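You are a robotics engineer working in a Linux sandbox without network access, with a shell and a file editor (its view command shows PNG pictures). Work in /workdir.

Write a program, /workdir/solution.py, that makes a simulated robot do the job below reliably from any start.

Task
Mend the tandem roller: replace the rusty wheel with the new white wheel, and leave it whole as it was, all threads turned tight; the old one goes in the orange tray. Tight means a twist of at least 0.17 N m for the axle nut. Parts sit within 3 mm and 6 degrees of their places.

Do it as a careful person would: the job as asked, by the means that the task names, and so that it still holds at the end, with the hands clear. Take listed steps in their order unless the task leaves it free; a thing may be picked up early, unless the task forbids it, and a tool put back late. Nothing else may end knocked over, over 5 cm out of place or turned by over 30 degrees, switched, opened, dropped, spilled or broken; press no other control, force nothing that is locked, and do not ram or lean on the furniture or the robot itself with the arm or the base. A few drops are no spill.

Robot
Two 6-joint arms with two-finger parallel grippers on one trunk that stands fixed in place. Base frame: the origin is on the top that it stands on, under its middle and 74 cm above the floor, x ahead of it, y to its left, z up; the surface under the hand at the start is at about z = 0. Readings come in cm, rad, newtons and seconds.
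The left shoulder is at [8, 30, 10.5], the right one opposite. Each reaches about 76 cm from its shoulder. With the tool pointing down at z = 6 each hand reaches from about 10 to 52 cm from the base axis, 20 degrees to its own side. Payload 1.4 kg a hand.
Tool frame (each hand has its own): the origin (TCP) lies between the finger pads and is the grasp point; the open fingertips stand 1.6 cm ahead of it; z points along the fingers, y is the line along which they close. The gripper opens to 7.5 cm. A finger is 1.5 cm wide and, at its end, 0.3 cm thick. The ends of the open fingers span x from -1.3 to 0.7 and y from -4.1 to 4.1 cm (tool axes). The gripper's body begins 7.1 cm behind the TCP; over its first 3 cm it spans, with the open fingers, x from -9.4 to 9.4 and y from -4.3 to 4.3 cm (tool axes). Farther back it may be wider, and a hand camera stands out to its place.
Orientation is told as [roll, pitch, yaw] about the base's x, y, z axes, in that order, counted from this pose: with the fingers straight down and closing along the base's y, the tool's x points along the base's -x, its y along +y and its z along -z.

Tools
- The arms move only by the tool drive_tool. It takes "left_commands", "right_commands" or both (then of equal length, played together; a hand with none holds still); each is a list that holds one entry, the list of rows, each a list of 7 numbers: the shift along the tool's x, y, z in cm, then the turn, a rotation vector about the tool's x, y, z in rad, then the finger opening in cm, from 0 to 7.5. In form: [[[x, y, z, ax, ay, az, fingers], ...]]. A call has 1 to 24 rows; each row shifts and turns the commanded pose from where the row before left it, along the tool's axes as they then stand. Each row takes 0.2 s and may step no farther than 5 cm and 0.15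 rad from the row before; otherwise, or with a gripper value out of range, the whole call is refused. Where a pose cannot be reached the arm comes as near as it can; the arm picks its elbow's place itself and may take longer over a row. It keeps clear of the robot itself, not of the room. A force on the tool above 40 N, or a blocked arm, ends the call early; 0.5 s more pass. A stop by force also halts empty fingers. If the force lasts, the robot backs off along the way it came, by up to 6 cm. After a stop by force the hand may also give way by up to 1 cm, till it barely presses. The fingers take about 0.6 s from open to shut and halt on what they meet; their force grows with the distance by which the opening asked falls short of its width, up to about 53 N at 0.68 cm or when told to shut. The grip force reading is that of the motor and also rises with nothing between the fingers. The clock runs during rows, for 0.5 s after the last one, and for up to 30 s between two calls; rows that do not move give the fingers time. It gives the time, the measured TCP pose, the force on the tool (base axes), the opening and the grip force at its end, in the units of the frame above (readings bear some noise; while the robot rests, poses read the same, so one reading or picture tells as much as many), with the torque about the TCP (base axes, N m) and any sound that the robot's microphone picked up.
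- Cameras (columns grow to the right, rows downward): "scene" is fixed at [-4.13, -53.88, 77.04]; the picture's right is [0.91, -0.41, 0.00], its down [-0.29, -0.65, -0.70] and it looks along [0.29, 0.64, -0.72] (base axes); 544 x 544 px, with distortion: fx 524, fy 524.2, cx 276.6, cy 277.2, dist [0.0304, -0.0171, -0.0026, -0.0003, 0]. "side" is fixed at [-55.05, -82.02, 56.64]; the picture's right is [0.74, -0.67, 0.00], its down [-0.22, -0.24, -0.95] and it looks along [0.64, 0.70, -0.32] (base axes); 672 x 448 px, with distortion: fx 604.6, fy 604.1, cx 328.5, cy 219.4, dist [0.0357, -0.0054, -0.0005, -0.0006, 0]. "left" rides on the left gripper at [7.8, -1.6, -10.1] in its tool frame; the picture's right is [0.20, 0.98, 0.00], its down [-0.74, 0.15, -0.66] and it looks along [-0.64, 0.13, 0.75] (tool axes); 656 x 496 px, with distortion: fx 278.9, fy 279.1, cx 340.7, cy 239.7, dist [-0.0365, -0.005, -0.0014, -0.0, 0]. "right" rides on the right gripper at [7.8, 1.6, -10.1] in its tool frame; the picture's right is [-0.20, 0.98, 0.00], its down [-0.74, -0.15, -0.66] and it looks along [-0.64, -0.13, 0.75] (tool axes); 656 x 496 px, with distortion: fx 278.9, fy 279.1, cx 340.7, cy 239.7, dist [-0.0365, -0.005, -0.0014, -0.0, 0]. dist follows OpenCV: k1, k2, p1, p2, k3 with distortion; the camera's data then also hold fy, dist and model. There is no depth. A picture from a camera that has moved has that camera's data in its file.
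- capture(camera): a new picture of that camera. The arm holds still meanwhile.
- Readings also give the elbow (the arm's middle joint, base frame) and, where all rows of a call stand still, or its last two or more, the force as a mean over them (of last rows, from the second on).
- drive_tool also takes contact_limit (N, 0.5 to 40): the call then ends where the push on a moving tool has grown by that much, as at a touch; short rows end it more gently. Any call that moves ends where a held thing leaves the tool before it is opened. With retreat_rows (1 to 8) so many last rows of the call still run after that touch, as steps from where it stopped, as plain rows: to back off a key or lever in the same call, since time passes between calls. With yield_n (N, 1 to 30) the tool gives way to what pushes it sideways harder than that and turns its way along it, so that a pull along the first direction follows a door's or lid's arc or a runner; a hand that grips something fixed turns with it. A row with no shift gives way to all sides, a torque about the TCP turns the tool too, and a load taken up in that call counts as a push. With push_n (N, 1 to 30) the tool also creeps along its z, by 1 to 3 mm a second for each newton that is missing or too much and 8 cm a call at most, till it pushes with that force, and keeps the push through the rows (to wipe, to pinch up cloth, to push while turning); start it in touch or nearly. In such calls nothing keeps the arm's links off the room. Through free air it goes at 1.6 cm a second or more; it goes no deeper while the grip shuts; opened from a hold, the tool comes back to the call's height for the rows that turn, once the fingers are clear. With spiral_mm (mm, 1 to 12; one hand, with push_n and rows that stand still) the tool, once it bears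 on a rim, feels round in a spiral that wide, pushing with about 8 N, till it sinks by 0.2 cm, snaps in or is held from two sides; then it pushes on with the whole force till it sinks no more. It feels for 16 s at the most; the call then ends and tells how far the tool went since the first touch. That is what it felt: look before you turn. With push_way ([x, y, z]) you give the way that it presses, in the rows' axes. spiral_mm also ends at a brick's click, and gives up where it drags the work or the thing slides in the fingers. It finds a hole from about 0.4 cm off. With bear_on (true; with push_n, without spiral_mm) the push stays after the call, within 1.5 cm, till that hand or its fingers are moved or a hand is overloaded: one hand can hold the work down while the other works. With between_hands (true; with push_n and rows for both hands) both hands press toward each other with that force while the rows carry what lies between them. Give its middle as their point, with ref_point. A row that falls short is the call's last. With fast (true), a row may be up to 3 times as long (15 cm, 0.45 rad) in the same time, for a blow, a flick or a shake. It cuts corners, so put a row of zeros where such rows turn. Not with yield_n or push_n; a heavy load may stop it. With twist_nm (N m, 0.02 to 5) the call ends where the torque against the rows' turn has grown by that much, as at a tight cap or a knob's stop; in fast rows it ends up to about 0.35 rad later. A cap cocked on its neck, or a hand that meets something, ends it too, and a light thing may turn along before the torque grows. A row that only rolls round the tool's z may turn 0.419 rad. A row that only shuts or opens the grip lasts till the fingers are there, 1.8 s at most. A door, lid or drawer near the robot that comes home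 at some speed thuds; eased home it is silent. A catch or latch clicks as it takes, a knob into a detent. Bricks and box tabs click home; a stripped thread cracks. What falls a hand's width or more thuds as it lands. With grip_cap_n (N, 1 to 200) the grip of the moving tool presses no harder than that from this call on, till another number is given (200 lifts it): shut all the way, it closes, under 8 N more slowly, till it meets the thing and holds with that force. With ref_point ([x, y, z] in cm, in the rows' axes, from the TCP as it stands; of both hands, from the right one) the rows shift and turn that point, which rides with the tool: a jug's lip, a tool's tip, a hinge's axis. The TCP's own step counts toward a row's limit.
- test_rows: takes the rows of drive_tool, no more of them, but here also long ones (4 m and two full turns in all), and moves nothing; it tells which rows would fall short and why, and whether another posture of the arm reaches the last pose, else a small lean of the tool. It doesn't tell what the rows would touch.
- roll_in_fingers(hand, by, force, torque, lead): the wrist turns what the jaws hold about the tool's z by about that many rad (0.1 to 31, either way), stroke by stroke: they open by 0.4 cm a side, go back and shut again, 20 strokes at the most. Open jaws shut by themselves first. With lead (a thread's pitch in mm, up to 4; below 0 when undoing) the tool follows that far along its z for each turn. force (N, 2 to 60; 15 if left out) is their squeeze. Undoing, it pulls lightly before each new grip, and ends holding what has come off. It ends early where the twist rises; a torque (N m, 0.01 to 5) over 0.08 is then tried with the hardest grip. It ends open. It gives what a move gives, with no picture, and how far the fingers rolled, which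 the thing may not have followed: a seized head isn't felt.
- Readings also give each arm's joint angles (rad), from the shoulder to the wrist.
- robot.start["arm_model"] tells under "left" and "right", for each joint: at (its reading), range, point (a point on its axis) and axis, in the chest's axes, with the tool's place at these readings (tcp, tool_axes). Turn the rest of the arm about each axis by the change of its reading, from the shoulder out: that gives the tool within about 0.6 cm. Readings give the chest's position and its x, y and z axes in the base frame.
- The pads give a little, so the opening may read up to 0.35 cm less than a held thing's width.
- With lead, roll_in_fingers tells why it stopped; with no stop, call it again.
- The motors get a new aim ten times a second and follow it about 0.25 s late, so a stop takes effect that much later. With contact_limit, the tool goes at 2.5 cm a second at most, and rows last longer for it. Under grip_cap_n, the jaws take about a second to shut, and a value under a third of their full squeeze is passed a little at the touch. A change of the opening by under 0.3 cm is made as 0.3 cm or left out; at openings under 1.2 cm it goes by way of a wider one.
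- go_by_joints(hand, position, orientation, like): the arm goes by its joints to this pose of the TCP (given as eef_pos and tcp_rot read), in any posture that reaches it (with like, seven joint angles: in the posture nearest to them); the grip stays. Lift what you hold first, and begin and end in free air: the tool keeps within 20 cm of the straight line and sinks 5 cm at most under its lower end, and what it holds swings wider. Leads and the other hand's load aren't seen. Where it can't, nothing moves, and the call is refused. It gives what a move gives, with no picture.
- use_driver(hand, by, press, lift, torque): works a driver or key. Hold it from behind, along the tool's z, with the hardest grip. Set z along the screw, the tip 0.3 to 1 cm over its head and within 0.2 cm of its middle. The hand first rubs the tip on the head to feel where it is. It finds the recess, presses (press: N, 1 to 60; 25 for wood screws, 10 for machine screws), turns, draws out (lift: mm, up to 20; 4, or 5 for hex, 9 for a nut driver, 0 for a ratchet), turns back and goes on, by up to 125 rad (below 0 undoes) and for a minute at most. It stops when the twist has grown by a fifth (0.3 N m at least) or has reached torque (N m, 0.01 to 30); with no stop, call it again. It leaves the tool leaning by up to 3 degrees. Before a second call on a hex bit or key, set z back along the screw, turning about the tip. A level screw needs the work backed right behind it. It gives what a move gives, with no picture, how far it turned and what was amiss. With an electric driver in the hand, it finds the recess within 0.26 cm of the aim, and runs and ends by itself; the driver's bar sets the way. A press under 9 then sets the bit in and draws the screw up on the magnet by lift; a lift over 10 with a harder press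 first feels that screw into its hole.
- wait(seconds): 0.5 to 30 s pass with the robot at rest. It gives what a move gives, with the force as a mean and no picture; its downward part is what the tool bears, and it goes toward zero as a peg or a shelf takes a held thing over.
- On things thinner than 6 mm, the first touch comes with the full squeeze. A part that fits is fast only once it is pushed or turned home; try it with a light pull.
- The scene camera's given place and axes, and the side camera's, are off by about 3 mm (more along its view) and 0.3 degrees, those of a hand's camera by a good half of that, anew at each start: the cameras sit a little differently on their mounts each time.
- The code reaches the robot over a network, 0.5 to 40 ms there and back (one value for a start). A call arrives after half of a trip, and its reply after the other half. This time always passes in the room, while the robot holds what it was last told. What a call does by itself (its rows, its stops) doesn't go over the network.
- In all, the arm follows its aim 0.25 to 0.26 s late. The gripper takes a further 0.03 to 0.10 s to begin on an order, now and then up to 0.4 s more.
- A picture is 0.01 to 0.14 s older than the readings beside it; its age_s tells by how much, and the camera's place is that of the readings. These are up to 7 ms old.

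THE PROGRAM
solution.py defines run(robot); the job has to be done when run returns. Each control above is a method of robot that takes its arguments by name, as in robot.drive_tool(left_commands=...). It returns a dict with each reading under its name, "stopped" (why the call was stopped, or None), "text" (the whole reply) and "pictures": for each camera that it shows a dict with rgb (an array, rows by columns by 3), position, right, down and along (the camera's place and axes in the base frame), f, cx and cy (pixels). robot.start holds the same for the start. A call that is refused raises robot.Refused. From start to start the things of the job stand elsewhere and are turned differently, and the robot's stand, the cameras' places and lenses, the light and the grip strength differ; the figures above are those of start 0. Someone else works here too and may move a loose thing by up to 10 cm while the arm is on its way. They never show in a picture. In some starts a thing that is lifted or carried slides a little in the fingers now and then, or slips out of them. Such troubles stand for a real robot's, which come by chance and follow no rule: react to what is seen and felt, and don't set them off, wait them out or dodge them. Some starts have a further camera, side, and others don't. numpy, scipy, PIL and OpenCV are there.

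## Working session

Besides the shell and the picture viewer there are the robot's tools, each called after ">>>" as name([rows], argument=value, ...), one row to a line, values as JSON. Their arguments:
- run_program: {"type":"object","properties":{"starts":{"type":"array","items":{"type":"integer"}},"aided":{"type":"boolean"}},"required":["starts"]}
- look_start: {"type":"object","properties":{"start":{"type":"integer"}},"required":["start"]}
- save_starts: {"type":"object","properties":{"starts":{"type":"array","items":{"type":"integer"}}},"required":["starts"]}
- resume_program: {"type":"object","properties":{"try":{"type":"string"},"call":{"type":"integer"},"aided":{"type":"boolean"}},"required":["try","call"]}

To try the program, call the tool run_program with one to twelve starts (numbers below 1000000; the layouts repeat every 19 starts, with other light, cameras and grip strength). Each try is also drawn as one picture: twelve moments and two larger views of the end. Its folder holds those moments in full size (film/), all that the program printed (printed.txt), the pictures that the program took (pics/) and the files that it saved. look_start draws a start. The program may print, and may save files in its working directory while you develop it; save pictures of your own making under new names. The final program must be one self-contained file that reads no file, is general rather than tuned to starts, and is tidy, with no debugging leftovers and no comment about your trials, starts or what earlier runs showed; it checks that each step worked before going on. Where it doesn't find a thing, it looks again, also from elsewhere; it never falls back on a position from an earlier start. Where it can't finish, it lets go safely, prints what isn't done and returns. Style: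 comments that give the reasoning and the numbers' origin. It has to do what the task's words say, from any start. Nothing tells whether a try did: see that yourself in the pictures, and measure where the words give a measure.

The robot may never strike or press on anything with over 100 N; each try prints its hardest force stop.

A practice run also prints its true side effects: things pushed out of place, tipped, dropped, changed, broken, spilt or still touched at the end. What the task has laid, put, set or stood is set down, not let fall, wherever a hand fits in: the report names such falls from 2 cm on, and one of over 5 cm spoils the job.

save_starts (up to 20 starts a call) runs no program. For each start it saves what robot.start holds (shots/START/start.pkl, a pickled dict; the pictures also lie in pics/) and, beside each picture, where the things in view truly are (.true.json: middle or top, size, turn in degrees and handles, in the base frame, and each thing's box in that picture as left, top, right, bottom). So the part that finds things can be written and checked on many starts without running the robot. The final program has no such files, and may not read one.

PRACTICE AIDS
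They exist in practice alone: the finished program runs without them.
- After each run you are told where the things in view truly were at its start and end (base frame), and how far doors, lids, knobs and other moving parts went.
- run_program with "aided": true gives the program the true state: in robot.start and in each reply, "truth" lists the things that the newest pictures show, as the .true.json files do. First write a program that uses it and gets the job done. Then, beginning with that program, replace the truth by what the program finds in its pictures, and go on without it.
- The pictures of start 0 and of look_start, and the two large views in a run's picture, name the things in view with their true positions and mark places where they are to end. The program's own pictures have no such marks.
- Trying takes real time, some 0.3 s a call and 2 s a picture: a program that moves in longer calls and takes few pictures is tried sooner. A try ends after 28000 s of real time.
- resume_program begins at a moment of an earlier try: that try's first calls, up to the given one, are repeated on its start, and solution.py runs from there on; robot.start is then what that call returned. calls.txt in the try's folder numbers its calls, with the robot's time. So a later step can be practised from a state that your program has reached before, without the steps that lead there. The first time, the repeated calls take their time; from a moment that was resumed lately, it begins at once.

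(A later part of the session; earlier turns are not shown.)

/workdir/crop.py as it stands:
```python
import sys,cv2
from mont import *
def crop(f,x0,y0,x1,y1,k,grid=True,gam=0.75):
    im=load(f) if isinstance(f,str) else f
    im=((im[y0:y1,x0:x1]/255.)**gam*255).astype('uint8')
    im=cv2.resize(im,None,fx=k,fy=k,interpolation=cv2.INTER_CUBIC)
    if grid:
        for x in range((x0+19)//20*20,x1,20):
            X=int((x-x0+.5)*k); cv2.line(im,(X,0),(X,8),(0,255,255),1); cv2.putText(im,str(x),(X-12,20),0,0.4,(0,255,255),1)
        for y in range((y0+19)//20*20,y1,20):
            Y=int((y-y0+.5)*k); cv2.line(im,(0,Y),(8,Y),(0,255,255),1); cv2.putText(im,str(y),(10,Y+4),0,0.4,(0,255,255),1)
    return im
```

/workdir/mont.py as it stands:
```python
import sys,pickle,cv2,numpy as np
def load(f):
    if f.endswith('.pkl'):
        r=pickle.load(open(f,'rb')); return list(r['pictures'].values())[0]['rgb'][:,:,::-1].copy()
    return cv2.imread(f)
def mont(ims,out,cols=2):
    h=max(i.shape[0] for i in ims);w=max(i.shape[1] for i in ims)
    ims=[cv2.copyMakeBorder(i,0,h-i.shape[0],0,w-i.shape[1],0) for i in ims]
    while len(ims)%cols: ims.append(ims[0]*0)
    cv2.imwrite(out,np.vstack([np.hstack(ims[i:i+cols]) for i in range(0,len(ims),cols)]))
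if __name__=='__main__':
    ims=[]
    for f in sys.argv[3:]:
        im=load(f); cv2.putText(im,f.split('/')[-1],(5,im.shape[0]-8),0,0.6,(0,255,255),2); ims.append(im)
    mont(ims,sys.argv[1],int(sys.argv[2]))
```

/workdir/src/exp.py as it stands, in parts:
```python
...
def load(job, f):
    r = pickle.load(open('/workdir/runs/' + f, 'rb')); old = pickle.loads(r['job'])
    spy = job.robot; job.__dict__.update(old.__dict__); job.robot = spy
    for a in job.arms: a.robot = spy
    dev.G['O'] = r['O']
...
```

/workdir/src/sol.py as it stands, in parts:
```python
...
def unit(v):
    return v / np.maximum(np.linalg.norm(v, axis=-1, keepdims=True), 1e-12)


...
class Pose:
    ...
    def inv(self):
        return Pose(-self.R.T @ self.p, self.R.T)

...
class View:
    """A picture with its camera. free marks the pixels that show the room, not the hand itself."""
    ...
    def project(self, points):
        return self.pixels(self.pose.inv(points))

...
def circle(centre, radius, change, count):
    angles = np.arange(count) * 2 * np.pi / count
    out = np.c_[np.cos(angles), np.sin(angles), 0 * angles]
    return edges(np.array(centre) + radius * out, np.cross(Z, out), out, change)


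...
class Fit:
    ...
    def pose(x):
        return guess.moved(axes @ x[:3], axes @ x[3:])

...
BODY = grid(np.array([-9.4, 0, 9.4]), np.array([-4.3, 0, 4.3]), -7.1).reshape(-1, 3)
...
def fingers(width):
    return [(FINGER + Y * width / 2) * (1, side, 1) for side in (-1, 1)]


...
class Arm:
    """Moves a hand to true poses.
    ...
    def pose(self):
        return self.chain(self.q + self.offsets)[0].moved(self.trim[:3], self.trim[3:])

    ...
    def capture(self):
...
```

```bash
cd /workdir && for d in runs/039_start*; do echo "## $d"; grep -E "DROP|LANDED|PRINT" $d/log.txt | sed -E 's/PRINT //; s/Trouble: the //' | cut -c1-110 | uniq -f2 -c | awk '{$1=""; print}' | grep -v "^ .*DROP" | tail -14; done
```

```text
## runs/039_start320
 [65 141s] LANDED true [0. 3.6 3.6] tilt 0 yaw -90.0
 [82 162s] Trouble: a move of the right hand fell short.
 [101 190s] fingers met something on their way down.
 [170 298s] CLEARED 0 170 s [-11.47 -13.99 0.07] true [-11.4 -14. 0. ] tilt 0 yaw 85.0
 [181 309s] LANDED true [-3.3 -7. 1.2] tilt 0 yaw 100.0
 [207 334s] CLEARED 1 36 s [-8.35 -9.29 -0.03] true [-8.3 -9.3 0. ] tilt 0 yaw 159.0
 [220 348s] LANDED true [0. 3.6 3.6] tilt 0 yaw -90.0
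 [330 529s] axle nut is not to be found.
 [788 1226s] NOT CLEARED 2 the axle nut is not to be found
 [789 1229s] done ++-
## runs/039_start321
 [68 140s] LANDED true [-0.6 -2.1 3.6] tilt 0 yaw 70.0
 [92 165s] CLEARED 0 39 s [-9.33 -2.39 -0.04] true [-9.3 -2.3 0. ] tilt 0 yaw 115.0
 [104 180s] LANDED true [0. 3.6 3.6] tilt 0 yaw -90.0
 [181 292s] CLEARED 1 127 s [-19.82 -2.35 0.16] true [-19.8 -2.2 0. ] tilt 0 yaw 14.0
 [192 305s] LANDED true [0. 3.6 3.6] tilt 0 yaw -90.0
 [303 484s] axle nut is not to be found.
 [819 1287s] NOT CLEARED 2 the axle nut is not to be found
 [820 1290s] done ++-
## runs/039_start322
 [250 374s] CLEARED 3 46 s [-8.91 0.97 0.06] true [-8.9 1. 0. ] tilt 0 yaw -49.0
 [261 386s] LANDED true [-4.1 7.9 1.2] tilt 0 yaw -68.0
 [286 408s] CLEARED 4 34 s [-9.08 1.01 0.01] true [-9.1 1. 0. ] tilt 0 yaw -113.0
 [298 420s] LANDED true [-4.3 4.5 1.2] tilt 0 yaw -98.0
 [323 447s] CLEARED 5 39 s [-9.09 0.98 0.04] true [-9.1 0.9 0. ] tilt 0 yaw 7.0
 [335 459s] LANDED true [-0.8 2.7 3.1] tilt 34 yaw 17.0
 [360 488s] CLEARED 6 41 s [-8.94 0.89 0.01] true [-8.9 0.9 0. ] tilt 0 yaw 92.0
 [372 500s] LANDED true [-5.8 6.5 0. ] tilt 0 yaw -161.0
 [383 517s] CLEARED 7 29 s [-5.87 6.53 -0.05] true [-5.8 6.5 0. ] tilt 0 yaw -161.0
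 [401 554s] LANDED true [ 0. -3.6 3.6] tilt 0 yaw -90.0
 [477 667s] CLEARED 8 150 s [-16.56 -15.97 -0.11] true [-16.6 -15.9 0. ] tilt 0 yaw 164.0
 [489 683s] LANDED true [-4. 5.5 1.2] tilt 0 yaw -72.0
 [516 717s] CLEARED 9 50 s [-9.13 1.19 -0. ] true [-9.1 1.2 0. ] tilt 0 yaw -132.0
 [518 722s] done ++++++++++
## runs/039_start323
 [183 324s] LANDED true [-2.9 -4.7 0.9] tilt 90 yaw -75.0
 [228 390s] CLEARED 2 76 s [-13.84 -6.35 0.05] true [-13.8 -6.4 0. ] tilt 0 yaw 101.0
 [239 400s] LANDED true [-3.2 -5.9 1.2] tilt 0 yaw 87.0
 [267 436s] CLEARED 3 46 s [-9.26 -3.03 0.03] true [-9.3 -3. 0. ] tilt 0 yaw -168.0
 [280 452s] LANDED true [-1. -5.1 3.6] tilt 0 yaw -71.0
 [308 480s] CLEARED 4 44 s [-9.45 -0.41 -0.06] true [-9.5 -0.4 0. ] tilt 0 yaw -56.0
 [320 492s] LANDED true [-10.4 -3.8 0. ] tilt 0 yaw -87.0
 [333 509s] CLEARED 5 29 s [-10.38 -3.8 0. ] true [-10.4 -3.8 0. ] tilt 0 yaw -87.0
 [344 520s] LANDED true [-0.9 -5.5 3.6] tilt 0 yaw -102.0
 [369 540s] CLEARED 6 31 s [-9.38 -0.35 -0.08] true [-9.4 -0.3 0. ] tilt 0 yaw -87.0
 [381 552s] LANDED true [0. 3.6 3.6] tilt 0 yaw -90.0
 [513 784s] axle nut is not to be found.
 [1085 1718s] NOT CLEARED 7 the axle nut is not to be found
 [1086 1721s] done +++++++-
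## runs/039_start324
 [180 305s] LANDED true [-6.2 5. 0. ] tilt 0 yaw -21.0
 [189 318s] CLEARED 1 26 s [-6.3 4.92 0.06] true [-6.2 5. 0. ] tilt 0 yaw -21.0
 [202 332s] LANDED true [-1.4 2.2 3.6] tilt 0 yaw -111.0
 [227 357s] CLEARED 2 39 s [-8.34 -3.27 0.02] true [-8.3 -3.3 0. ] tilt 0 yaw -171.0
 [239 369s] LANDED true [-0.9 2.1 3.6] tilt 0 yaw 143.0
 [263 395s] CLEARED 3 38 s [-8.45 -3.11 0. ] true [-8.4 -3.1 0. ] tilt 0 yaw 68.0
 [274 406s] LANDED true [-3.1 -0.2 1.2] tilt 0 yaw 23.0
 [310 455s] CLEARED 4 60 s [-8.54 -6.33 0.19] true [-8.5 -6.3 0. ] tilt 0 yaw -141.0
 [324 477s] LANDED true [-0.9 2.7 3.2] tilt 90 yaw 144.0
 [367 540s] CLEARED 5 85 s [-13.16 -6.23 0.03] true [-13.2 -6.3 0. ] tilt 0 yaw -46.0
 [378 551s] LANDED true [-2.3 0.5 1. ] tilt 90 yaw -90.0
 [385 560s] fingers do not fit round the axle nut as it lies.
 [417 599s] NOT CLEARED 6 the fingers do not fit round the axle nut as it lies
 [418 603s] done ++++++-
## runs/039_start325
 [63 142s] LANDED true [-3.6 -6.7 1.2] tilt 0 yaw -28.0
 [93 178s] CLEARED 0 48 s [-8.79 -6.66 0.11] true [-8.7 -6.7 0. ] tilt 0 yaw 61.0
 [106 191s] LANDED true [-5.9 -6.9 -0.2] tilt 90 yaw 99.0
 [171 288s] CLEARED 1 110 s [-16.19 -8.64 -0.01] true [-16.3 -8.6 0. ] tilt 0 yaw 152.0
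 [182 299s] LANDED true [-5.7 -6.8 0. ] tilt 0 yaw 156.0
 [194 319s] CLEARED 2 31 s [-5.73 -6.85 0.05] true [-5.7 -6.8 0. ] tilt 0 yaw 156.0
 [206 335s] LANDED true [-7.3 -4. 0. ] tilt 180 yaw -51.0
 [251 408s] CLEARED 3 89 s [-10.15 -8.5 0.02] true [-10.1 -8.5 0. ] tilt 0 yaw 56.0
 [262 419s] LANDED true [0. 3.6 3.6] tilt 0 yaw -90.0
 [332 532s] CLEARED 4 124 s [-10.24 -2.73 0.07] true [-10.2 -2.8 0. ] tilt 0 yaw -96.0
 [344 544s] LANDED true [-8.5 -2.7 0. ] tilt 180 yaw -69.0
 [484 774s] axle nut is not to be found.
 [1013 1566s] NOT CLEARED 5 the axle nut is not to be found
 [1014 1569s] done +++++-
## runs/039_start326
 [72 143s] LANDED true [-2.9 -0.2 1.2] tilt 0 yaw -31.0
 [101 188s] CLEARED 0 56 s [-10.6 -2.23 -0. ] true [-10.6 -2.3 0. ] tilt 0 yaw 75.0
 [116 211s] LANDED true [ 0. -3.6 3.6] tilt 0 yaw -90.0
 [143 250s] fingers met something on their way down.
 [214 355s] CLEARED 1 166 s [-15.52 15.63 0.08] true [-15.5 15.6 0. ] tilt 0 yaw 123.0
 [226 367s] LANDED true [ 0. -3.6 3.6] tilt 0 yaw -90.0
 [252 406s] axle nut is not between the fingers.
 [281 452s] fingers do not fit round the axle nut as it lies.
 [323 519s] NOT CLEARED 2 the fingers do not fit round the axle nut as it lies
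 [324 521s] done ++-
## runs/039_start327
 [57 121s] LANDED true [-3. 2.5 0.6] tilt 50 yaw 149.0
 [101 176s] CLEARED 0 66 s [-10.29 0.6 0.06] true [-10.3 0.6 0. ] tilt 0 yaw 33.0
 [112 186s] LANDED true [-4.1 1.1 1.2] tilt 0 yaw 47.0
 [136 212s] CLEARED 1 36 s [-8.72 0.42 0.02] true [-8.7 0.4 0. ] tilt 0 yaw 153.0
 [147 223s] LANDED true [-3.8 6.7 1.2] tilt 0 yaw 167.0
 [174 247s] CLEARED 2 35 s [-8.86 6.6 0.09] true [-8.8 6.6 0. ] tilt 0 yaw 168.0
 [186 259s] LANDED true [-2.5 5.7 1.1] tilt 90 yaw 73.0
 [193 267s] fingers do not fit round the axle nut as it lies.
 [225 305s] NOT CLEARED 3 the fingers do not fit round the axle nut as it lies
 [226 308s] done +++-
## runs/039_start328
 [60 135s] LANDED true [-3.1 2.3 0.7] tilt 32 yaw 35.0
 [67 143s] fingers do not fit round the axle nut as it lies.
 [99 192s] NOT CLEARED 0 the fingers do not fit round the axle nut as it lies
 [100 196s] done -
## runs/039_start329
 [65 139s] LANDED true [0. 3.6 3.6] tilt 0 yaw -90.0
 [112 227s] Trouble: a move of the right hand fell short.
 [133 262s] NOT CLEARED 0 a move of the right hand fell short
 [134 266s] done -
## runs/039_start330
 [439 684s] LANDED true [ 0. -3.6 3.6] tilt 0 yaw -90.0
 [462 715s] fingers met something on their way down.
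 [521 803s] CLEARED 5 131 s [-23.24 11.99 0.15] true [-23.1 12. 0. ] tilt 0 yaw 73.0
 [532 815s] LANDED true [-2.7 -0.5 0.8] tilt 90 yaw 91.0
 [541 829s] fingers do not fit round the axle nut as it lies.
 [584 895s] CLEARED 6 93 s [-18.61 -3.24 0.1 ] true [-18.5 -3.3 0. ] tilt 0 yaw 55.0
 [600 922s] LANDED true [-8.3 4.9 0. ] tilt 0 yaw 59.0
 [610 938s] CLEARED 7 43 s [-8.38 4.92 0.06] true [-8.3 4.9 0. ] tilt 0 yaw 59.0
 [621 951s] LANDED true [-1.3 1.4 3.6] tilt 0 yaw 120.0
 [645 974s] CLEARED 8 36 s [-9.58 1.41 0.04] true [-9.6 1.4 0. ] tilt 0 yaw 164.0
 [658 987s] LANDED true [ 0. -3.6 3.6] tilt 0 yaw -90.0
 [686 1032s] fingers met something on their way down.
 [734 1097s] CLEARED 9 123 s [-17.08 1.43 0.21] true [-17. 1.4 0. ] tilt 0 yaw -119.0
 [737 1103s] done ++++++++++
## runs/039_start331
 [88 173s] CLEARED 0 42 s [-8.72 3.75 0.02] true [-8.7 3.8 0. ] tilt 0 yaw -105.0
 [100 186s] LANDED true [-4.2 -7.4 1.2] tilt 180 yaw -90.0
 [241 422s] axle nut is not to be found.
 [304 511s] CLEARED 1 338 s [-22.35 -14.42 0.08] true [-22.3 -14.4 0. ] tilt 0 yaw -120.0
 [315 523s] LANDED true [-3.7 -2.7 1.2] tilt 0 yaw -120.0
 [340 552s] CLEARED 2 41 s [-8.83 -8.19 0.08] true [-8.8 -8.2 0. ] tilt 0 yaw 135.0
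 [351 563s] LANDED true [-6.6 -2. 0. ] tilt 0 yaw 111.0
 [359 572s] CLEARED 3 20 s [-6.6 -1.94 0.03] true [-6.6 -2. 0. ] tilt 0 yaw 111.0
 [375 589s] LANDED true [0. 3.6 3.6] tilt 0 yaw -90.0
 [444 689s] CLEARED 4 117 s [-16.29 4.09 0.02] true [-16.3 4.1 0. ] tilt 0 yaw -134.0
 [455 702s] LANDED true [0. 3.6 3.6] tilt 0 yaw -90.0
 [562 881s] axle nut is not to be found.
 [1028 1560s] NOT CLEARED 5 the axle nut is not to be found
 [1029 1563s] done +++++-
```

```bash
cd /workdir && show(){ awk -v a=$2 -v b=$3 '{n=substr($1,2)+0} n>=a&&n<=b' runs/039_start$1/log.txt | grep -v " look \|settle" | cut -c1-170; }; echo 320; show 320 216 240 | head -24; echo 321; show 321 188 210| head -16; echo 325; show 325 340 400 | head -50
```

```text
320
[216 344s] DROP axle nut [-0.97 -4.08  5.86]
[219 348s]    jaws 1.4 [-0.98 -4.09  7.79] yaw 45 tilt 1.7 w 1.34 g 0.1 F [-4.4, -3.7, -1.2] T 0.07
[220 348s] LANDED true [0.  3.6 3.6] tilt 0 yaw -90.0
[220 348s] RECOVER right axle nut
[222 349s]    jaws 3.8 [-1.03 -4.06  7.81] yaw 45 tilt 1.7 w 3.78 g 0.0 F [-0.3, -0.7, 0.6] T 0.04
[223 351s]    travel [-1.03 -4.06  9.99] -> [-1.04 -4.11  9.89] yaw 45 tilt 1.4 w 3.78 g 0.1 F [-0.3, -0.6, -2.1] T 0.01
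[223 351s] go right [-2.8  -6.41  9.  ] 53 tilt 0
[225 352s]    NOT1 axle nut 9 0.15 [-1.29 -4.04  4.13] tilt 0.0 yaw 45.2 0.0 true [0.  3.6 3.6] tilt 0 yaw -90.0
[225 352s]    NOT5 axle nut 9 0.15 [-1.29 -4.04  4.13] tilt 0.0 yaw 45.2 0.0 true [0.  3.6 3.6] tilt 0 yaw -90.0
[225 352s]    NOT125 axle nut 12 0.21 [-1.2  -3.83  4.35] tilt 28.1 yaw 48.4 0.0 true [0.  3.6 3.6] tilt 0 yaw -90.0
[225 352s] go right [-2.8  -6.41  9.  ] 87 tilt 0
[227 356s]    NOT1 axle nut 4 0.07 [-1.13 -4.28  4.14] tilt 0.0 yaw 45.2 0.0 true [0.  3.6 3.6] tilt 0 yaw -90.0
[227 356s]    NOT5 axle nut 4 0.07 [-1.13 -4.28  4.14] tilt 0.0 yaw 45.2 0.0 true [0.  3.6 3.6] tilt 0 yaw -90.0
[227 356s]    NOT125 axle nut 9 0.16 [-1.24 -3.96  4.54] tilt 32.9 yaw 48.7 0.0 true [0.  3.6 3.6] tilt 0 yaw -90.0
[228 356s] overview scene
[228 356s] go right [ -4.73 -11.8    9.  ] 49 tilt 0
[230 361s]    NOT1 axle nut 7 0.12 [-2.48 -9.25  1.43] tilt 0.0 yaw -0.0 0.0 true [0.  3.6 3.6] tilt 0 yaw -90.0
[230 361s]    NOT5 axle nut 7 0.12 [-2.48 -9.25  1.43] tilt 0.0 yaw -0.0 0.0 true [0.  3.6 3.6] tilt 0 yaw -90.0
[230 361s]    seen125 axle nut 23 0.88 [1.04 5.18 2.57] tilt 80.9 yaw 44.7 1.0 true [0.  3.6 3.6] tilt 0 yaw -90.0
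[230 361s] go left [-1.07  7.27  9.  ] -46 tilt 0
[230 361s] go right [ 11.93 -30.8   12.55] 0 tilt 2
[234 371s]    NOT1 axle nut 0 0.0 [1.   5.11 2.62] tilt 80.9 yaw 44.7 0.0 true [0.  3.6 3.6] tilt 0 yaw -90.0
[234 371s]    NOT4 axle nut 1 0.02 [1.51 5.8  1.91] tilt 0.0 yaw 44.7 0.0 true [0.  3.6 3.6] tilt 0 yaw -90.0
[234 371s]    NOT100 axle nut 2 0.03 [1.27 5.98 2.22] tilt 26.6 yaw 47.9 0.0 true [0.  3.6 3.6] tilt 0 yaw -90.0
321
[188 301s] DROP axle nut [-0.58 -4.04  5.86]
[191 305s]    jaws 1.4 [-0.57 -3.98  7.66] yaw -120 tilt 1.0 w 1.43 g 0.1 F [0.4, 0.5, 0.2] T 0.01
[192 305s] LANDED true [0.  3.6 3.6] tilt 0 yaw -90.0
[192 305s] RECOVER left axle nut
[194 306s]    jaws 3.8 [-0.57 -3.98  7.66] yaw -120 tilt 1.0 w 3.84 g 0.2 F [0.1, 0.2, 0.4] T 0.01
[195 308s]    travel [-0.57 -3.98 10.01] -> [-0.55 -4.03 10.11] yaw -120 tilt 1.1 w 3.84 g 0.1 F [-5.4, 4.7, -1.7] T -0.02
[195 308s] go left [-3.32 -1.68  9.  ] -42 tilt 0
[197 313s]    NOT1 axle nut 3 0.05 [-0.54 -4.08  4.55] tilt 0.0 yaw -119.9 0.0 true [0.  3.6 3.6] tilt 0 yaw -90.0
[197 313s]    NOT5 axle nut 3 0.05 [-0.54 -4.08  4.55] tilt 0.0 yaw -119.9 0.0 true [0.  3.6 3.6] tilt 0 yaw -90.0
[197 313s]    NOT125 axle nut 4 0.07 [-0.68 -3.33  4.82] tilt 24.4 yaw -117.7 0.0 true [0.  3.6 3.6] tilt 0 yaw -90.0
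[197 313s] go left [-3.32 -1.68  9.  ] -7 tilt 0
[199 316s]    NOT1 axle nut 2 0.03 [-0.68 -4.26  4.55] tilt 0.0 yaw -119.9 0.0 true [0.  3.6 3.6] tilt 0 yaw -90.0
[199 316s]    NOT3 axle nut 2 0.03 [-0.68 -4.26  4.55] tilt 0.0 yaw -119.9 0.0 true [0.  3.6 3.6] tilt 0 yaw -90.0
[199 316s]    NOT75 axle nut 1 0.02 [-0.74 -3.73  4.84] tilt 25.9 yaw -117.4 0.0 true [0.  3.6 3.6] tilt 0 yaw -90.0
[200 316s] overview scene
[200 316s] go left [-3.7  -1.44  9.  ] -42 tilt 0
325
[340 540s] DROP axle nut [-4.61 -2.81  4.76]
[343 544s]    jaws 1.4 [-4.75 -2.92  6.72] yaw 45 tilt 0.5 w 1.37 g 0.1 F [-1.9, -3.0, -0.1] T 0.08
[344 544s] LANDED true [-8.5 -2.7  0. ] tilt 180 yaw -69.0
[344 544s] RECOVER right axle nut
[346 545s]    jaws 3.8 [-4.77 -2.89  6.74] yaw 45 tilt 0.5 w 3.77 g 0.1 F [-0.5, 0.4, 0.2] T 0.0
[347 546s]    travel [-4.77 -2.89  8.88] -> [-4.83 -2.9   8.76] yaw 45 tilt 0.2 w 3.77 g 0.0 F [0.9, 0.2, -3.1] T 0.0
[347 546s] go right [-6.27 -5.3   9.  ] 58 tilt 0
[349 548s]    NOT1 axle nut 5 0.09 [-5.1  -2.98  1.17] tilt 0.0 yaw 45.2 0.0 true [-8.5 -2.7  0. ] tilt 180 yaw -69.0
[349 548s]    seen4 axle nut 43 0.77 [-8.5  -2.72 -0.31] tilt 0.1 yaw 0.0 1.0 true [-8.5 -2.7  0. ] tilt 180 yaw -69.0
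[349 548s]    seen100 axle nut 56 1.0 [-8.51 -2.73  1.29] tilt 176.8 yaw -180.0 1.0 true [-8.5 -2.7  0. ] tilt 180 yaw -69.0
[349 548s] go right [-8.51 -2.72  2.42] 60 tilt 0
[351 553s]    seen1 axle nut 55 0.98 [-8.51 -2.74  1.31] tilt 177.1 yaw 179.9 1.0 true [-8.5 -2.7  0. ] tilt 180 yaw -69.0
[351 553s]    seen5 axle nut 42 0.75 [-8.48 -2.69 -0.39] tilt 0.0 yaw -180.0 1.0 true [-8.5 -2.7  0. ] tilt 180 yaw -69.0
[351 553s] go right [-8.5  -2.72  2.41] 60 tilt 0
[353 554s]    seen1 axle nut 56 1.0 [-8.51 -2.74  1.31] tilt 177.1 yaw 179.8 1.0 true [-8.5 -2.7  0. ] tilt 180 yaw -69.0
[353 554s] go left [-8.75 -2.26  1.91] -62 tilt 37
[353 554s] go right [ 11.61 -29.95  12.19] 0 tilt 1
[358 566s]    travel [-8.75 -2.26  4.99] -> [-8.8  -2.2   4.89] yaw -62 tilt 36.9 w 3.77 g 0.1 F [2.2, -3.7, 0.9] T -0.03
[359 568s]    travel [-8.75 -2.26  1.91] -> [-8.79 -2.14  1.72] yaw -62 tilt 36.5 w 3.77 g 0.0 F [-1.8, -0.3, 2.0] T 0.03
[366 573s]    jaws 1.4 [-8.7  -2.24  1.78] yaw -62 tilt 36.9 w 2.26 g 47.5 F [1.3, -2.9, -0.1] T 0.01
[367 573s] overview scene
[368 573s] spot axle nut [-8.59  3.6   0.  ]
[368 573s] go left [-7.87  4.39  2.12] 45 tilt 37
[369 576s]    travel [-8.72 -2.23  2.98] -> [-8.6  -2.39  3.03] yaw -62 tilt 37.0 w 2.26 g 48.2 F [0.0, -0.3, -3.4] T 0.02
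[372 585s]    travel [-7.87  4.39  2.02] -> [-7.24  3.79  4.52] yaw 45 tilt 39.0 w 2.26 g 47.7 F [-3.1, 4.0, 20.4] T 0.63
[373 586s]    jaws 3.8 [-7.68  4.13  4.86] yaw 45 tilt 39.4 w 3.72 g 0.1 F [-1.7, 2.5, 4.0] T 0.38
[374 588s]    travel [-7.68  4.13  6.91] -> [-7.63  4.13  7.  ] yaw 45 tilt 39.4 w 3.77 g 0.0 F [-0.7, 0.4, -2.5] T 0.0
[374 588s] go left [-9.34  5.59  9.  ] -62 tilt 0
[375 589s]    travel [-7.63  4.13  7.58] -> [-7.58  4.19  7.67] yaw 46 tilt 39.4 w 7.46 g 0.1 F [1.2, -0.7, -2.8] T -0.02
[378 596s]    NOT1 axle nut 5 0.09 [-7.66  2.76  2.88] tilt 0.0 yaw -116.4 0.0 true [0.  3.6 3.6] tilt 0 yaw -90.0
[378 596s]    NOT4 axle nut 5 0.09 [-7.66  2.76  2.88] tilt 0.0 yaw -116.4 0.0 true [0.  3.6 3.6] tilt 0 yaw -90.0
[378 596s]    NOT100 axle nut 25 0.39 [-22.17   3.34   4.6 ] tilt 86.0 yaw 28.9 0.65 true [-23.    2.4  -0.3] tilt 90 yaw -166.0
[378 596s] go left [-9.34  5.59  9.  ] -28 tilt 0
[380 600s]    NOT1 axle nut 10 0.18 [-7.77  3.1   2.89] tilt 0.1 yaw -116.4 0.0 true [0.  3.6 3.6] tilt 0 yaw -90.0
[380 600s]    NOT4 axle nut 29 0.44 [2.56 3.06 1.49] tilt 0.4 yaw -0.0 1.0 true [0.  3.6 3.6] tilt 0 yaw -90.0
[380 600s]    NOT100 axle nut 39 0.59 [0.89 3.1  2.74] tilt 88.9 yaw -1.0 1.0 true [0.  3.6 3.6] tilt 0 yaw -90.0
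[381 600s] overview scene
[381 600s] go right [ -0.08 -29.6    9.  ] 2 tilt 0
[381 600s] go left [11.7  28.96 13.12] 0 tilt 1
[385 610s]    NOT1 axle nut 4 0.07 [  4.68 -29.59   0.01] tilt 0.0 yaw -0.0 0.0 true [0.  3.6 3.6] tilt 0 yaw -90.0
[385 610s]    NOT2 axle nut 4 0.07 [  4.68 -29.59   0.01] tilt 0.0 yaw -0.0 0.0 true [0.  3.6 3.6] tilt 0 yaw -90.0
[385 610s]    NOT50 axle nut 5 0.08 [  4.56 -28.9    0.29] tilt 27.9 yaw -0.4 0.0 true [0.  3.6 3.6] tilt 0 yaw -90.0
[385 610s] go right [ -0.08 -29.6    9.  ] 37 tilt 0
[387 613s]    NOT1 axle nut 7 0.12 [  4.87 -29.5    0.03] tilt 0.0 yaw -0.0 0.1 true [0.  3.6 3.6] tilt 0 yaw -90.0
[387 613s]    NOT5 axle nut 7 0.12 [  4.87 -29.5    0.03] tilt 0.0 yaw -0.0 0.1 true [0.  3.6 3.6] tilt 0 yaw -90.0
[387 613s]    NOT125 axle nut 29 0.78 [ 1.96 13.01  1.17] tilt 164.9 yaw -179.5 1.0 true [0.  3.6 3.6] tilt 0 yaw -90.0
[387 613s] go right [ 11.61 -29.95  12.19] 0 tilt 1
[389 617s] overview scene
[390 617s] overview side
[390 617s] go left [ 0.98 11.3   9.  ] -38 tilt 0
```

```bash
cd /workdir && cat > solution.py <<'EOF'
def run(robot):
    robot.capture(camera="scene")
    try: robot.capture(camera="side")
    except Exception as e: print(e)
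    robot.capture(camera="left")
EOF
grep -n "" runs/039_start325/calls.txt | sed -n 370,374p | cut -c1-150;  show(){ awk -v a=$2 -v b=$3 '{n=substr($1,2)+0} n>=a&&n<=b' runs/039_start$1/log.txt | grep -v " look \|settle\|NOT" | cut -c1-150; }; echo 326; show 326 236 283 | head -32; echo 329; show 329 75 114 | head -20
```

```text
370:370 580.5 s drive_tool
371:371 583.5 s drive_tool
372:372 585.2 s drive_tool
373:373 586.4 s drive_tool
374:374 587.7 s drive_tool
326
[236 382s] overview scene
[237 382s] overview side
[237 382s] go left [-8.53 19.94  9.  ] -27 tilt 0
[240 385s] go left [-8.53 19.94  9.  ] 7 tilt 0
[242 388s]    seen100 axle nut 25 0.71 [-18.02  25.21   1.23] tilt 89.1 yaw 24.8 1.0 true [-17.3  25.3  -0.1] tilt 90 yaw 113.0
[242 388s] go left [-8.24 20.53  9.  ] -25 tilt 0
[244 392s]    seen4 axle nut 27 0.77 [ 2.11 -7.43  1.53] tilt 0.2 yaw 0.0 1.0 true [ 0.  -3.6  3.6] tilt 0 yaw -90.0
[244 392s] go right [ 2.11 -7.43  5.5 ] 90 tilt 0
[244 392s] go left [ 6.69 28.88 12.08] 0 tilt 1
[249 403s]    travel [ 2.11 -7.43  5.5 ] -> [ 2.19 -7.44  5.76] yaw 90 tilt 0.3 w 3.78 g 0.1 F [1.0, 0.5, 0.9] T 0.04
[252 406s]    jaws 1.4 [ 2.11 -7.48  5.46] yaw 90 tilt 0.1 w 1.39 g 0.2 F [-0.1, -0.8, 1.0] T -0.01
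[252 406s] PRINT Trouble: the axle nut is not between the fingers.
[252 406s] RECOVER right axle nut
[254 408s]    jaws 3.8 [ 2.14 -7.54  5.47] yaw 90 tilt 0.1 w 3.78 g 0.0 F [-0.4, -0.6, -1.2] T 0.0
[255 408s]    travel [ 2.14 -7.54  6.4 ] -> [ 2.13 -7.49  6.31] yaw 90 tilt 0.3 w 3.78 g 0.0 F [0.0, -0.1, -1.3] T 0.03
[255 408s] go right [-0.24 -9.3   9.  ] 38 tilt 0
[256 410s]    travel [ 2.13 -7.49  7.41] -> [ 2.09 -7.62  7.37] yaw 90 tilt 0.4 w 3.78 g 0.1 F [-0.6, 0.1, -1.6] T -0.01
[258 413s]    seen100 axle nut 22 0.69 [ 1.5  -2.39  1.58] tilt 19.1 yaw -0.0 0.97 true [ 0.  -3.6  3.6] tilt 0 yaw -90.0
[258 413s] go right [-0.73 -4.56  9.  ] 44 tilt 0
[260 416s] go right [-0.73 -4.56  9.  ] 79 tilt 0
[263 421s] overview scene
[263 421s] go left [-20.46  49.5    9.  ] 72 tilt 0
[263 421s] go right [  6.48 -30.05  12.71] 0 tilt 1
[267 432s] go left [-20.46  49.5    9.  ] 106 tilt 0
[269 434s] go left [ 6.69 28.88 12.08] 0 tilt 1
[271 439s] overview scene
[272 439s] overview side
[272 439s] go left [-8.53 19.94  9.  ] -27 tilt 0
[275 443s] go left [-8.53 19.94  9.  ] 7 tilt 0
[277 446s]    seen100 axle nut 30 0.81 [-17.95  24.91   1.63] tilt 87.3 yaw 23.9 1.0 true [-17.3  25.3  -0.1] tilt 90 yaw 113.0
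[277 446s] go left [-8.33 20.34  9.  ] -26 tilt 0
[279 450s] go left [-8.33 20.34  9.  ] 8 tilt 0
329
[75 153s] go right [-18.29 -11.25   9.  ] 102 tilt 0
[77 157s] go right [  7.72 -30.15  12.22] 0 tilt 1
[79 164s] overview scene
[80 164s] overview side
[80 164s] go right [-13.19 -14.17   9.  ] 52 tilt 0
[83 169s] go right [-13.19 -14.17   9.  ] 86 tilt 0
[85 172s] go left [-2.01  2.23 10.  ] -48 tilt 0
[85 172s] go right [  7.72 -30.15  12.22] 0 tilt 1
[89 182s] go left [0.87 4.1  9.  ] -43 tilt 0
[91 183s] go left [0.87 4.1  9.  ] -9 tilt 0
[93 187s] go right [  2.31 -10.5    9.  ] 35 tilt 0
[93 187s] go left [ 6.5  21.33 12.66] -1 tilt 1
[97 196s] go right [  2.31 -10.5    9.  ] 70 tilt 0
[99 199s] go left [-10.2   15.78  14.  ] -40 tilt 0
[99 199s] go right [  7.72 -30.15  12.22] 0 tilt 1
[103 208s] go left [-11.05   9.2    9.  ] -53 tilt 0
[105 210s]    seen125 axle nut 32 0.91 [-21.74 -17.71   1.65] tilt 88.4 yaw -34.1 1.0 true [-21.3 -19.   -0.5] tilt 90 yaw 44.0
[105 210s] go right [-21.17 -19.06   3.11] 15 tilt 0
[105 210s] go left [ 6.5  21.33 12.66] -1 tilt 1
[109 221s]    seen1 axle nut 26 0.72 [-21.89 -18.73   1.42] tilt 89.2 yaw -39.1 1.0 true [-21.3 -19.   -0.5] tilt 90 yaw 44.0
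```

>>> resume_program(try="039_start325", call=372)

```text
start 325: the program ran to its end; ended at 585 s after 3 calls; force stops 0; side effects: td nut1 is still touched; td cheek is still touched; picture: runs/040_start325/film.png
truly, at the start (base frame, cm): white wheel middle [27.8, 4.6, 2.4], turned -90.0 degrees; white wheel middle [12.4, 9.2, 0.8], turned 175.0 degrees; side plate middle [28.5, 1.0, 4.1], turned -90.0 degrees; axle nut middle [27.8, 4.6, 4.2], turned -90.0 degrees; axle nut middle [27.8, -2.6, 4.2], turned -90.0 degrees; rusty wheel middle [27.8, -2.6, 2.4], turned -90.0 degrees; orange tray top [27.8, -22.5, 0.4], turned -90.0 degrees; orange tray middle [27.8, -22.5, 1.5], turned -90.0 degrees; leaflet middle [50.8, 13.8, 13.3], turned -90.0 degrees; plate gasket middle [30.8, -43.5, 2.0], turned 0.0 degrees; parts board middle [28.8, -46.5, 0.9], turned -90.0 degrees; backplate middle [30.8, -50.7, 2.1], turned 0.0 degrees; plate nut middle [17.0, -40.7, 1.5], turned -90.0 degrees; plate nut middle [17.0, -46.3, 1.5], turned -90.0 degrees; thumb turn middle [17.0, -52.1, 1.9], turned -90.0 degrees; door offcut middle [32.8, -69.0, 3.2], turned -90.0 degrees
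truly, at the end (base frame, cm): white wheel middle [27.8, 4.6, 2.4], turned -90.0 degrees; white wheel middle [12.4, 9.2, 0.8], turned 175.0 degrees; side plate middle [28.5, 1.0, 4.1], turned -90.0 degrees; axle nut middle [27.8, 4.6, 4.2], turned -90.0 degrees; axle nut middle [20.0, 4.0, 4.0], turned 5.0 degrees; rusty wheel middle [27.8, -2.6, 2.4], turned -91.0 degrees; orange tray top [27.8, -22.5, 0.4], turned -90.0 degrees; orange tray middle [27.8, -22.5, 1.5], turned -90.0 degrees; plate gasket middle [30.8, -43.5, 2.0], turned 0.0 degrees; parts board middle [28.8, -46.5, 0.9], turned -90.0 degrees; backplate middle [30.8, -50.7, 2.1], turned 0.0 degrees; plate nut middle [17.0, -40.7, 1.5], turned -90.0 degrees; plate nut middle [17.0, -46.3, 1.5], turned -90.0 degrees; leaflet middle [50.8, 13.8, 13.3], turned -90.0 degrees; thumb turn middle [17.0, -52.1, 1.9], turned -90.0 degrees; door offcut middle [32.8, -69.0, 3.2], turned -90.0 degrees
```

```bash
cd /workdir && cp tmp/solution_037.py solution.py; ls runs/040_start325/pics; python3 -c "
import cv2,glob,numpy as np
f=sorted(glob.glob('runs/040_start325/pics/*scene.png'))[-1]; a=cv2.imread(f)
f=sorted(glob.glob('runs/040_start325/pics/*side.png'))[-1]; b=cv2.imread(f)
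a=cv2.resize(a[100:320,150:370],None,fx=3,fy=3,interpolation=cv2.INTER_CUBIC); b=cv2.resize(b[130:330,230:430],(660,660),interpolation=cv2.INTER_CUBIC)
cv2.imwrite('tmp/a.png',np.hstack([a,b]))"
```

```text
417_scene.json
417_scene.png
418_side.json
418_side.png
419_left.json
419_left.png
```

View /workdir/tmp/a.png

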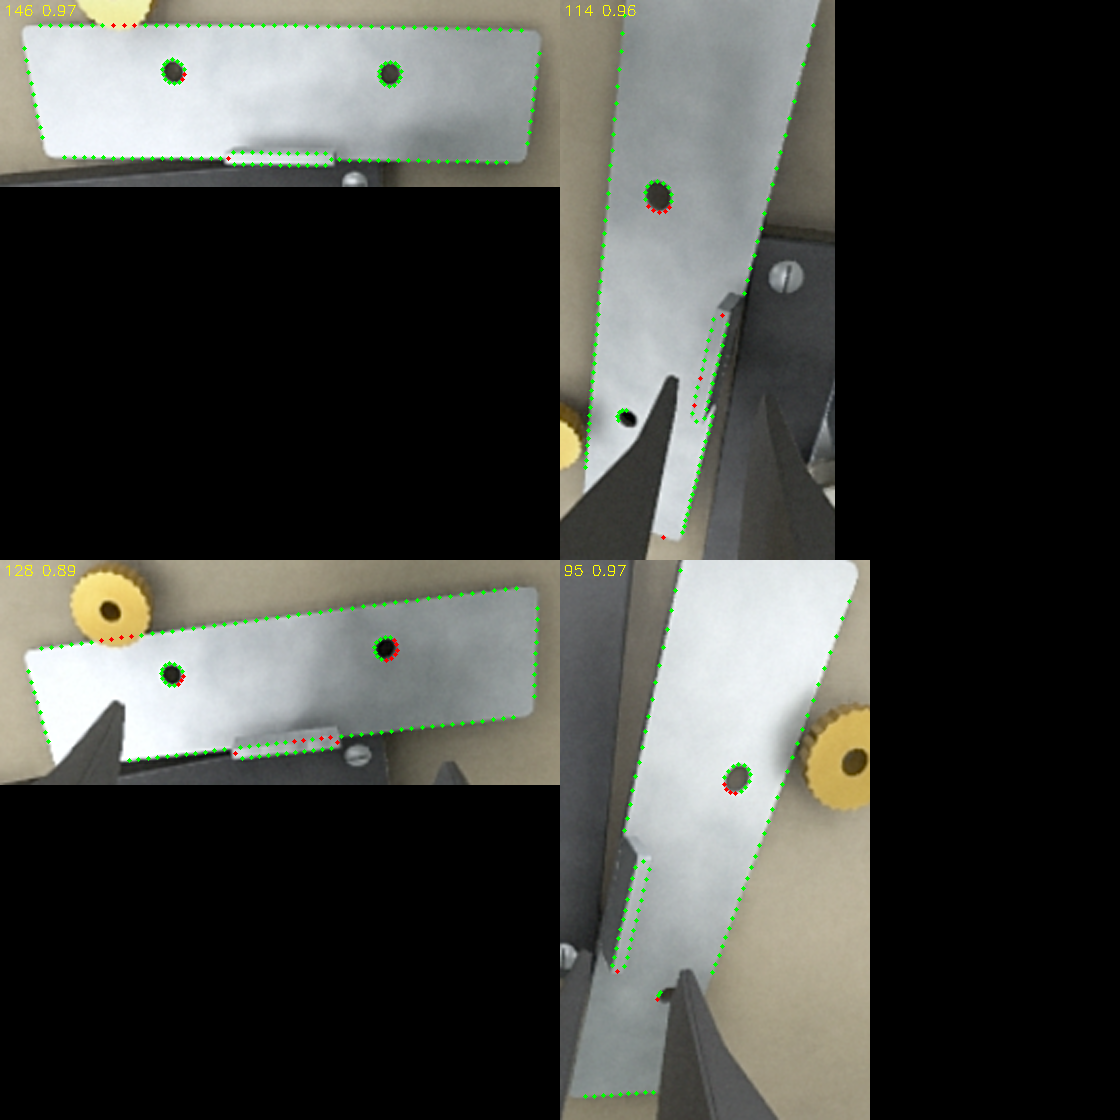

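```bash
cd /workdir && python3 -c "
import sys; sys.path.insert(0,'/workdir')
from dv import *
import glob
out=[]
for f in ['runs/040_start325/pics/418_side']:
    pass
st=pickle.load(open(sorted(glob.glob('shots/*/start.pkl'))[0],'rb'))
class R: pass
ims=[]
for g in sorted(glob.glob('shots/*/start.pkl'))[:60]:
    st=pickle.load(open(g,'rb')); r=R(); r.start=st
    for cam in ('side','scene'):
        if cam not in st['pictures']: continue
        v=View(st['pictures'][cam])
        for side in ('left','right'):
            a=Arm(r,side); d=unit(a.pose.inv(v.pose.p))
            uv=v.project(a.pose([(0,0,-5.)]))[0]
            if abs(d[1])>0.75 and 60<uv[0]<v.rgb.shape[1]-60 and 80<uv[1]<v.rgb.shape[0]-60: ims.append((abs(d[1])/np.linalg.norm(v.pose.p-a.pose.p),v,a,st['pictures'][cam],uv,g,cam))
ims.sort(key=lambda t:-t[0])
for s,v,a,pic,uv,g,cam in ims[:8:3]:
    x0,y0=int(uv[0]-70),int(uv[1]-70); x0=max(x0,0); y0=max(y0,0); k=3.5
    im=crop(np.ascontiguousarray(pic['rgb'][:,:,::-1]),x0,y0,x0+140,y0+140,k,gam=0.6,grid=False)
    for pts,c in ((np.vstack(fingers(7.5)),(0,0,255)),(BODY,(0,255,0))):
        for u,w in v.project(a.pose(pts)): cv2.circle(im,(int((u-x0+.5)*k),int((w-y0+.5)*k)),2,c,-1)
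    out.append(cv2.resize(im,(490,490))); print(g,cam,a.side,unit(a.pose.inv(v.pose.p)))
cv2.imwrite('tmp/a.png',np.hstack(out))"
```

```text
shots/107/start.pkl side right [ 0.23 -0.9  -0.37]
shots/145/start.pkl side right [ 0.3  -0.86 -0.4 ]
shots/128/start.pkl side left [ 0.46  0.83 -0.32]
```

View /workdir/tmp/a.png

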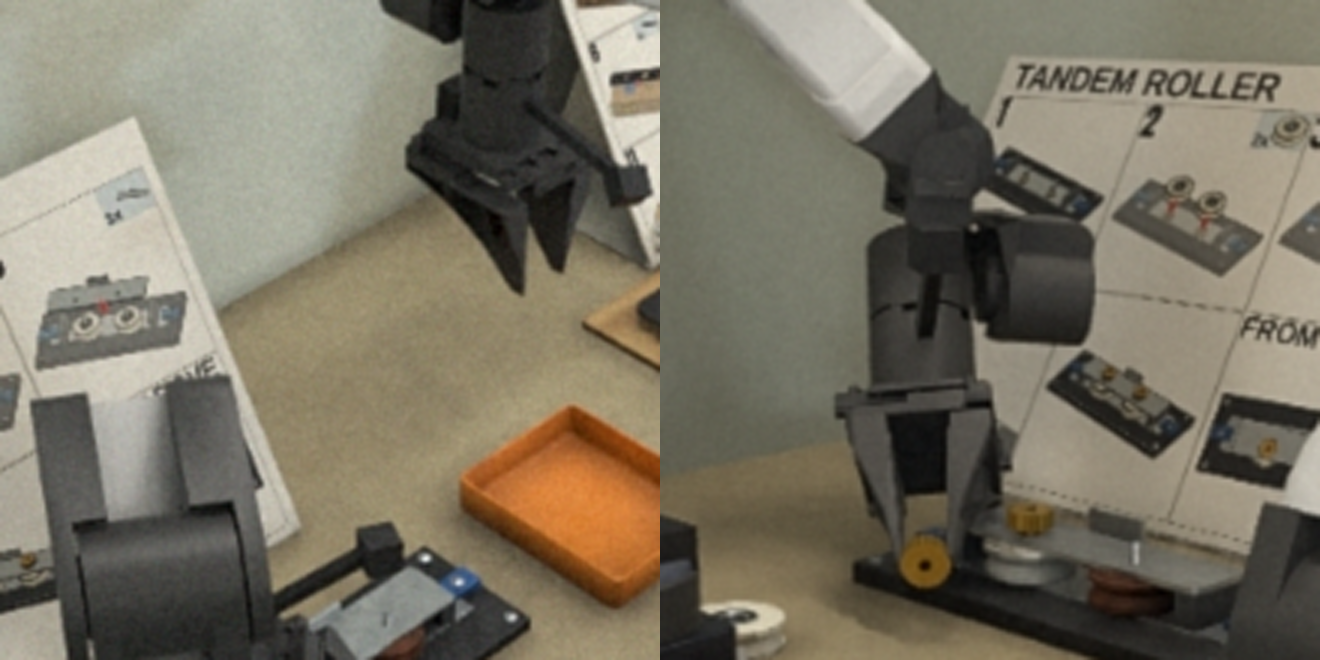

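```bash
cd /workdir && python3 -c "
import sys; sys.path.insert(0,'/workdir')
from dv import *
out=[]
class R: pass
for g,side in (('shots/107/start.pkl','right'),('shots/128/start.pkl','left')):
    st=pickle.load(open(g,'rb')); r=R(); r.start=st; pic=st['pictures']['side']; v=View(pic); a=Arm(r,side)
    uv=v.project(a.pose([(0,0,-5.)]))[0]; x0,y0=max(int(uv[0]-150),0),max(int(uv[1]-130),0); k=2
    im=crop(np.ascontiguousarray(pic['rgb'][:,:,::-1]),x0,y0,x0+300,y0+260,k,gam=0.6,grid=False)
    ext=np.array([(x,y*s,z) for x,z in ((-5.5,-3.7),(-6.8,-4.9),(-8.1,-6),(-9.4,-7.1)) for y in (3.75,) for s in (-1,1)])
    for pts,c in ((np.vstack(fingers(7.5)),(0,0,255)),(BODY,(0,255,0)),(ext,(255,0,0))):
        for u,w in v.project(a.pose(pts)): cv2.circle(im,(int((u-x0+.5)*k),int((w-y0+.5)*k)),3,c,-1)
    out.append(cv2.resize(im,(600,520)))
cv2.imwrite('tmp/a.png',np.hstack(out))"
```

```text
(no output)
```

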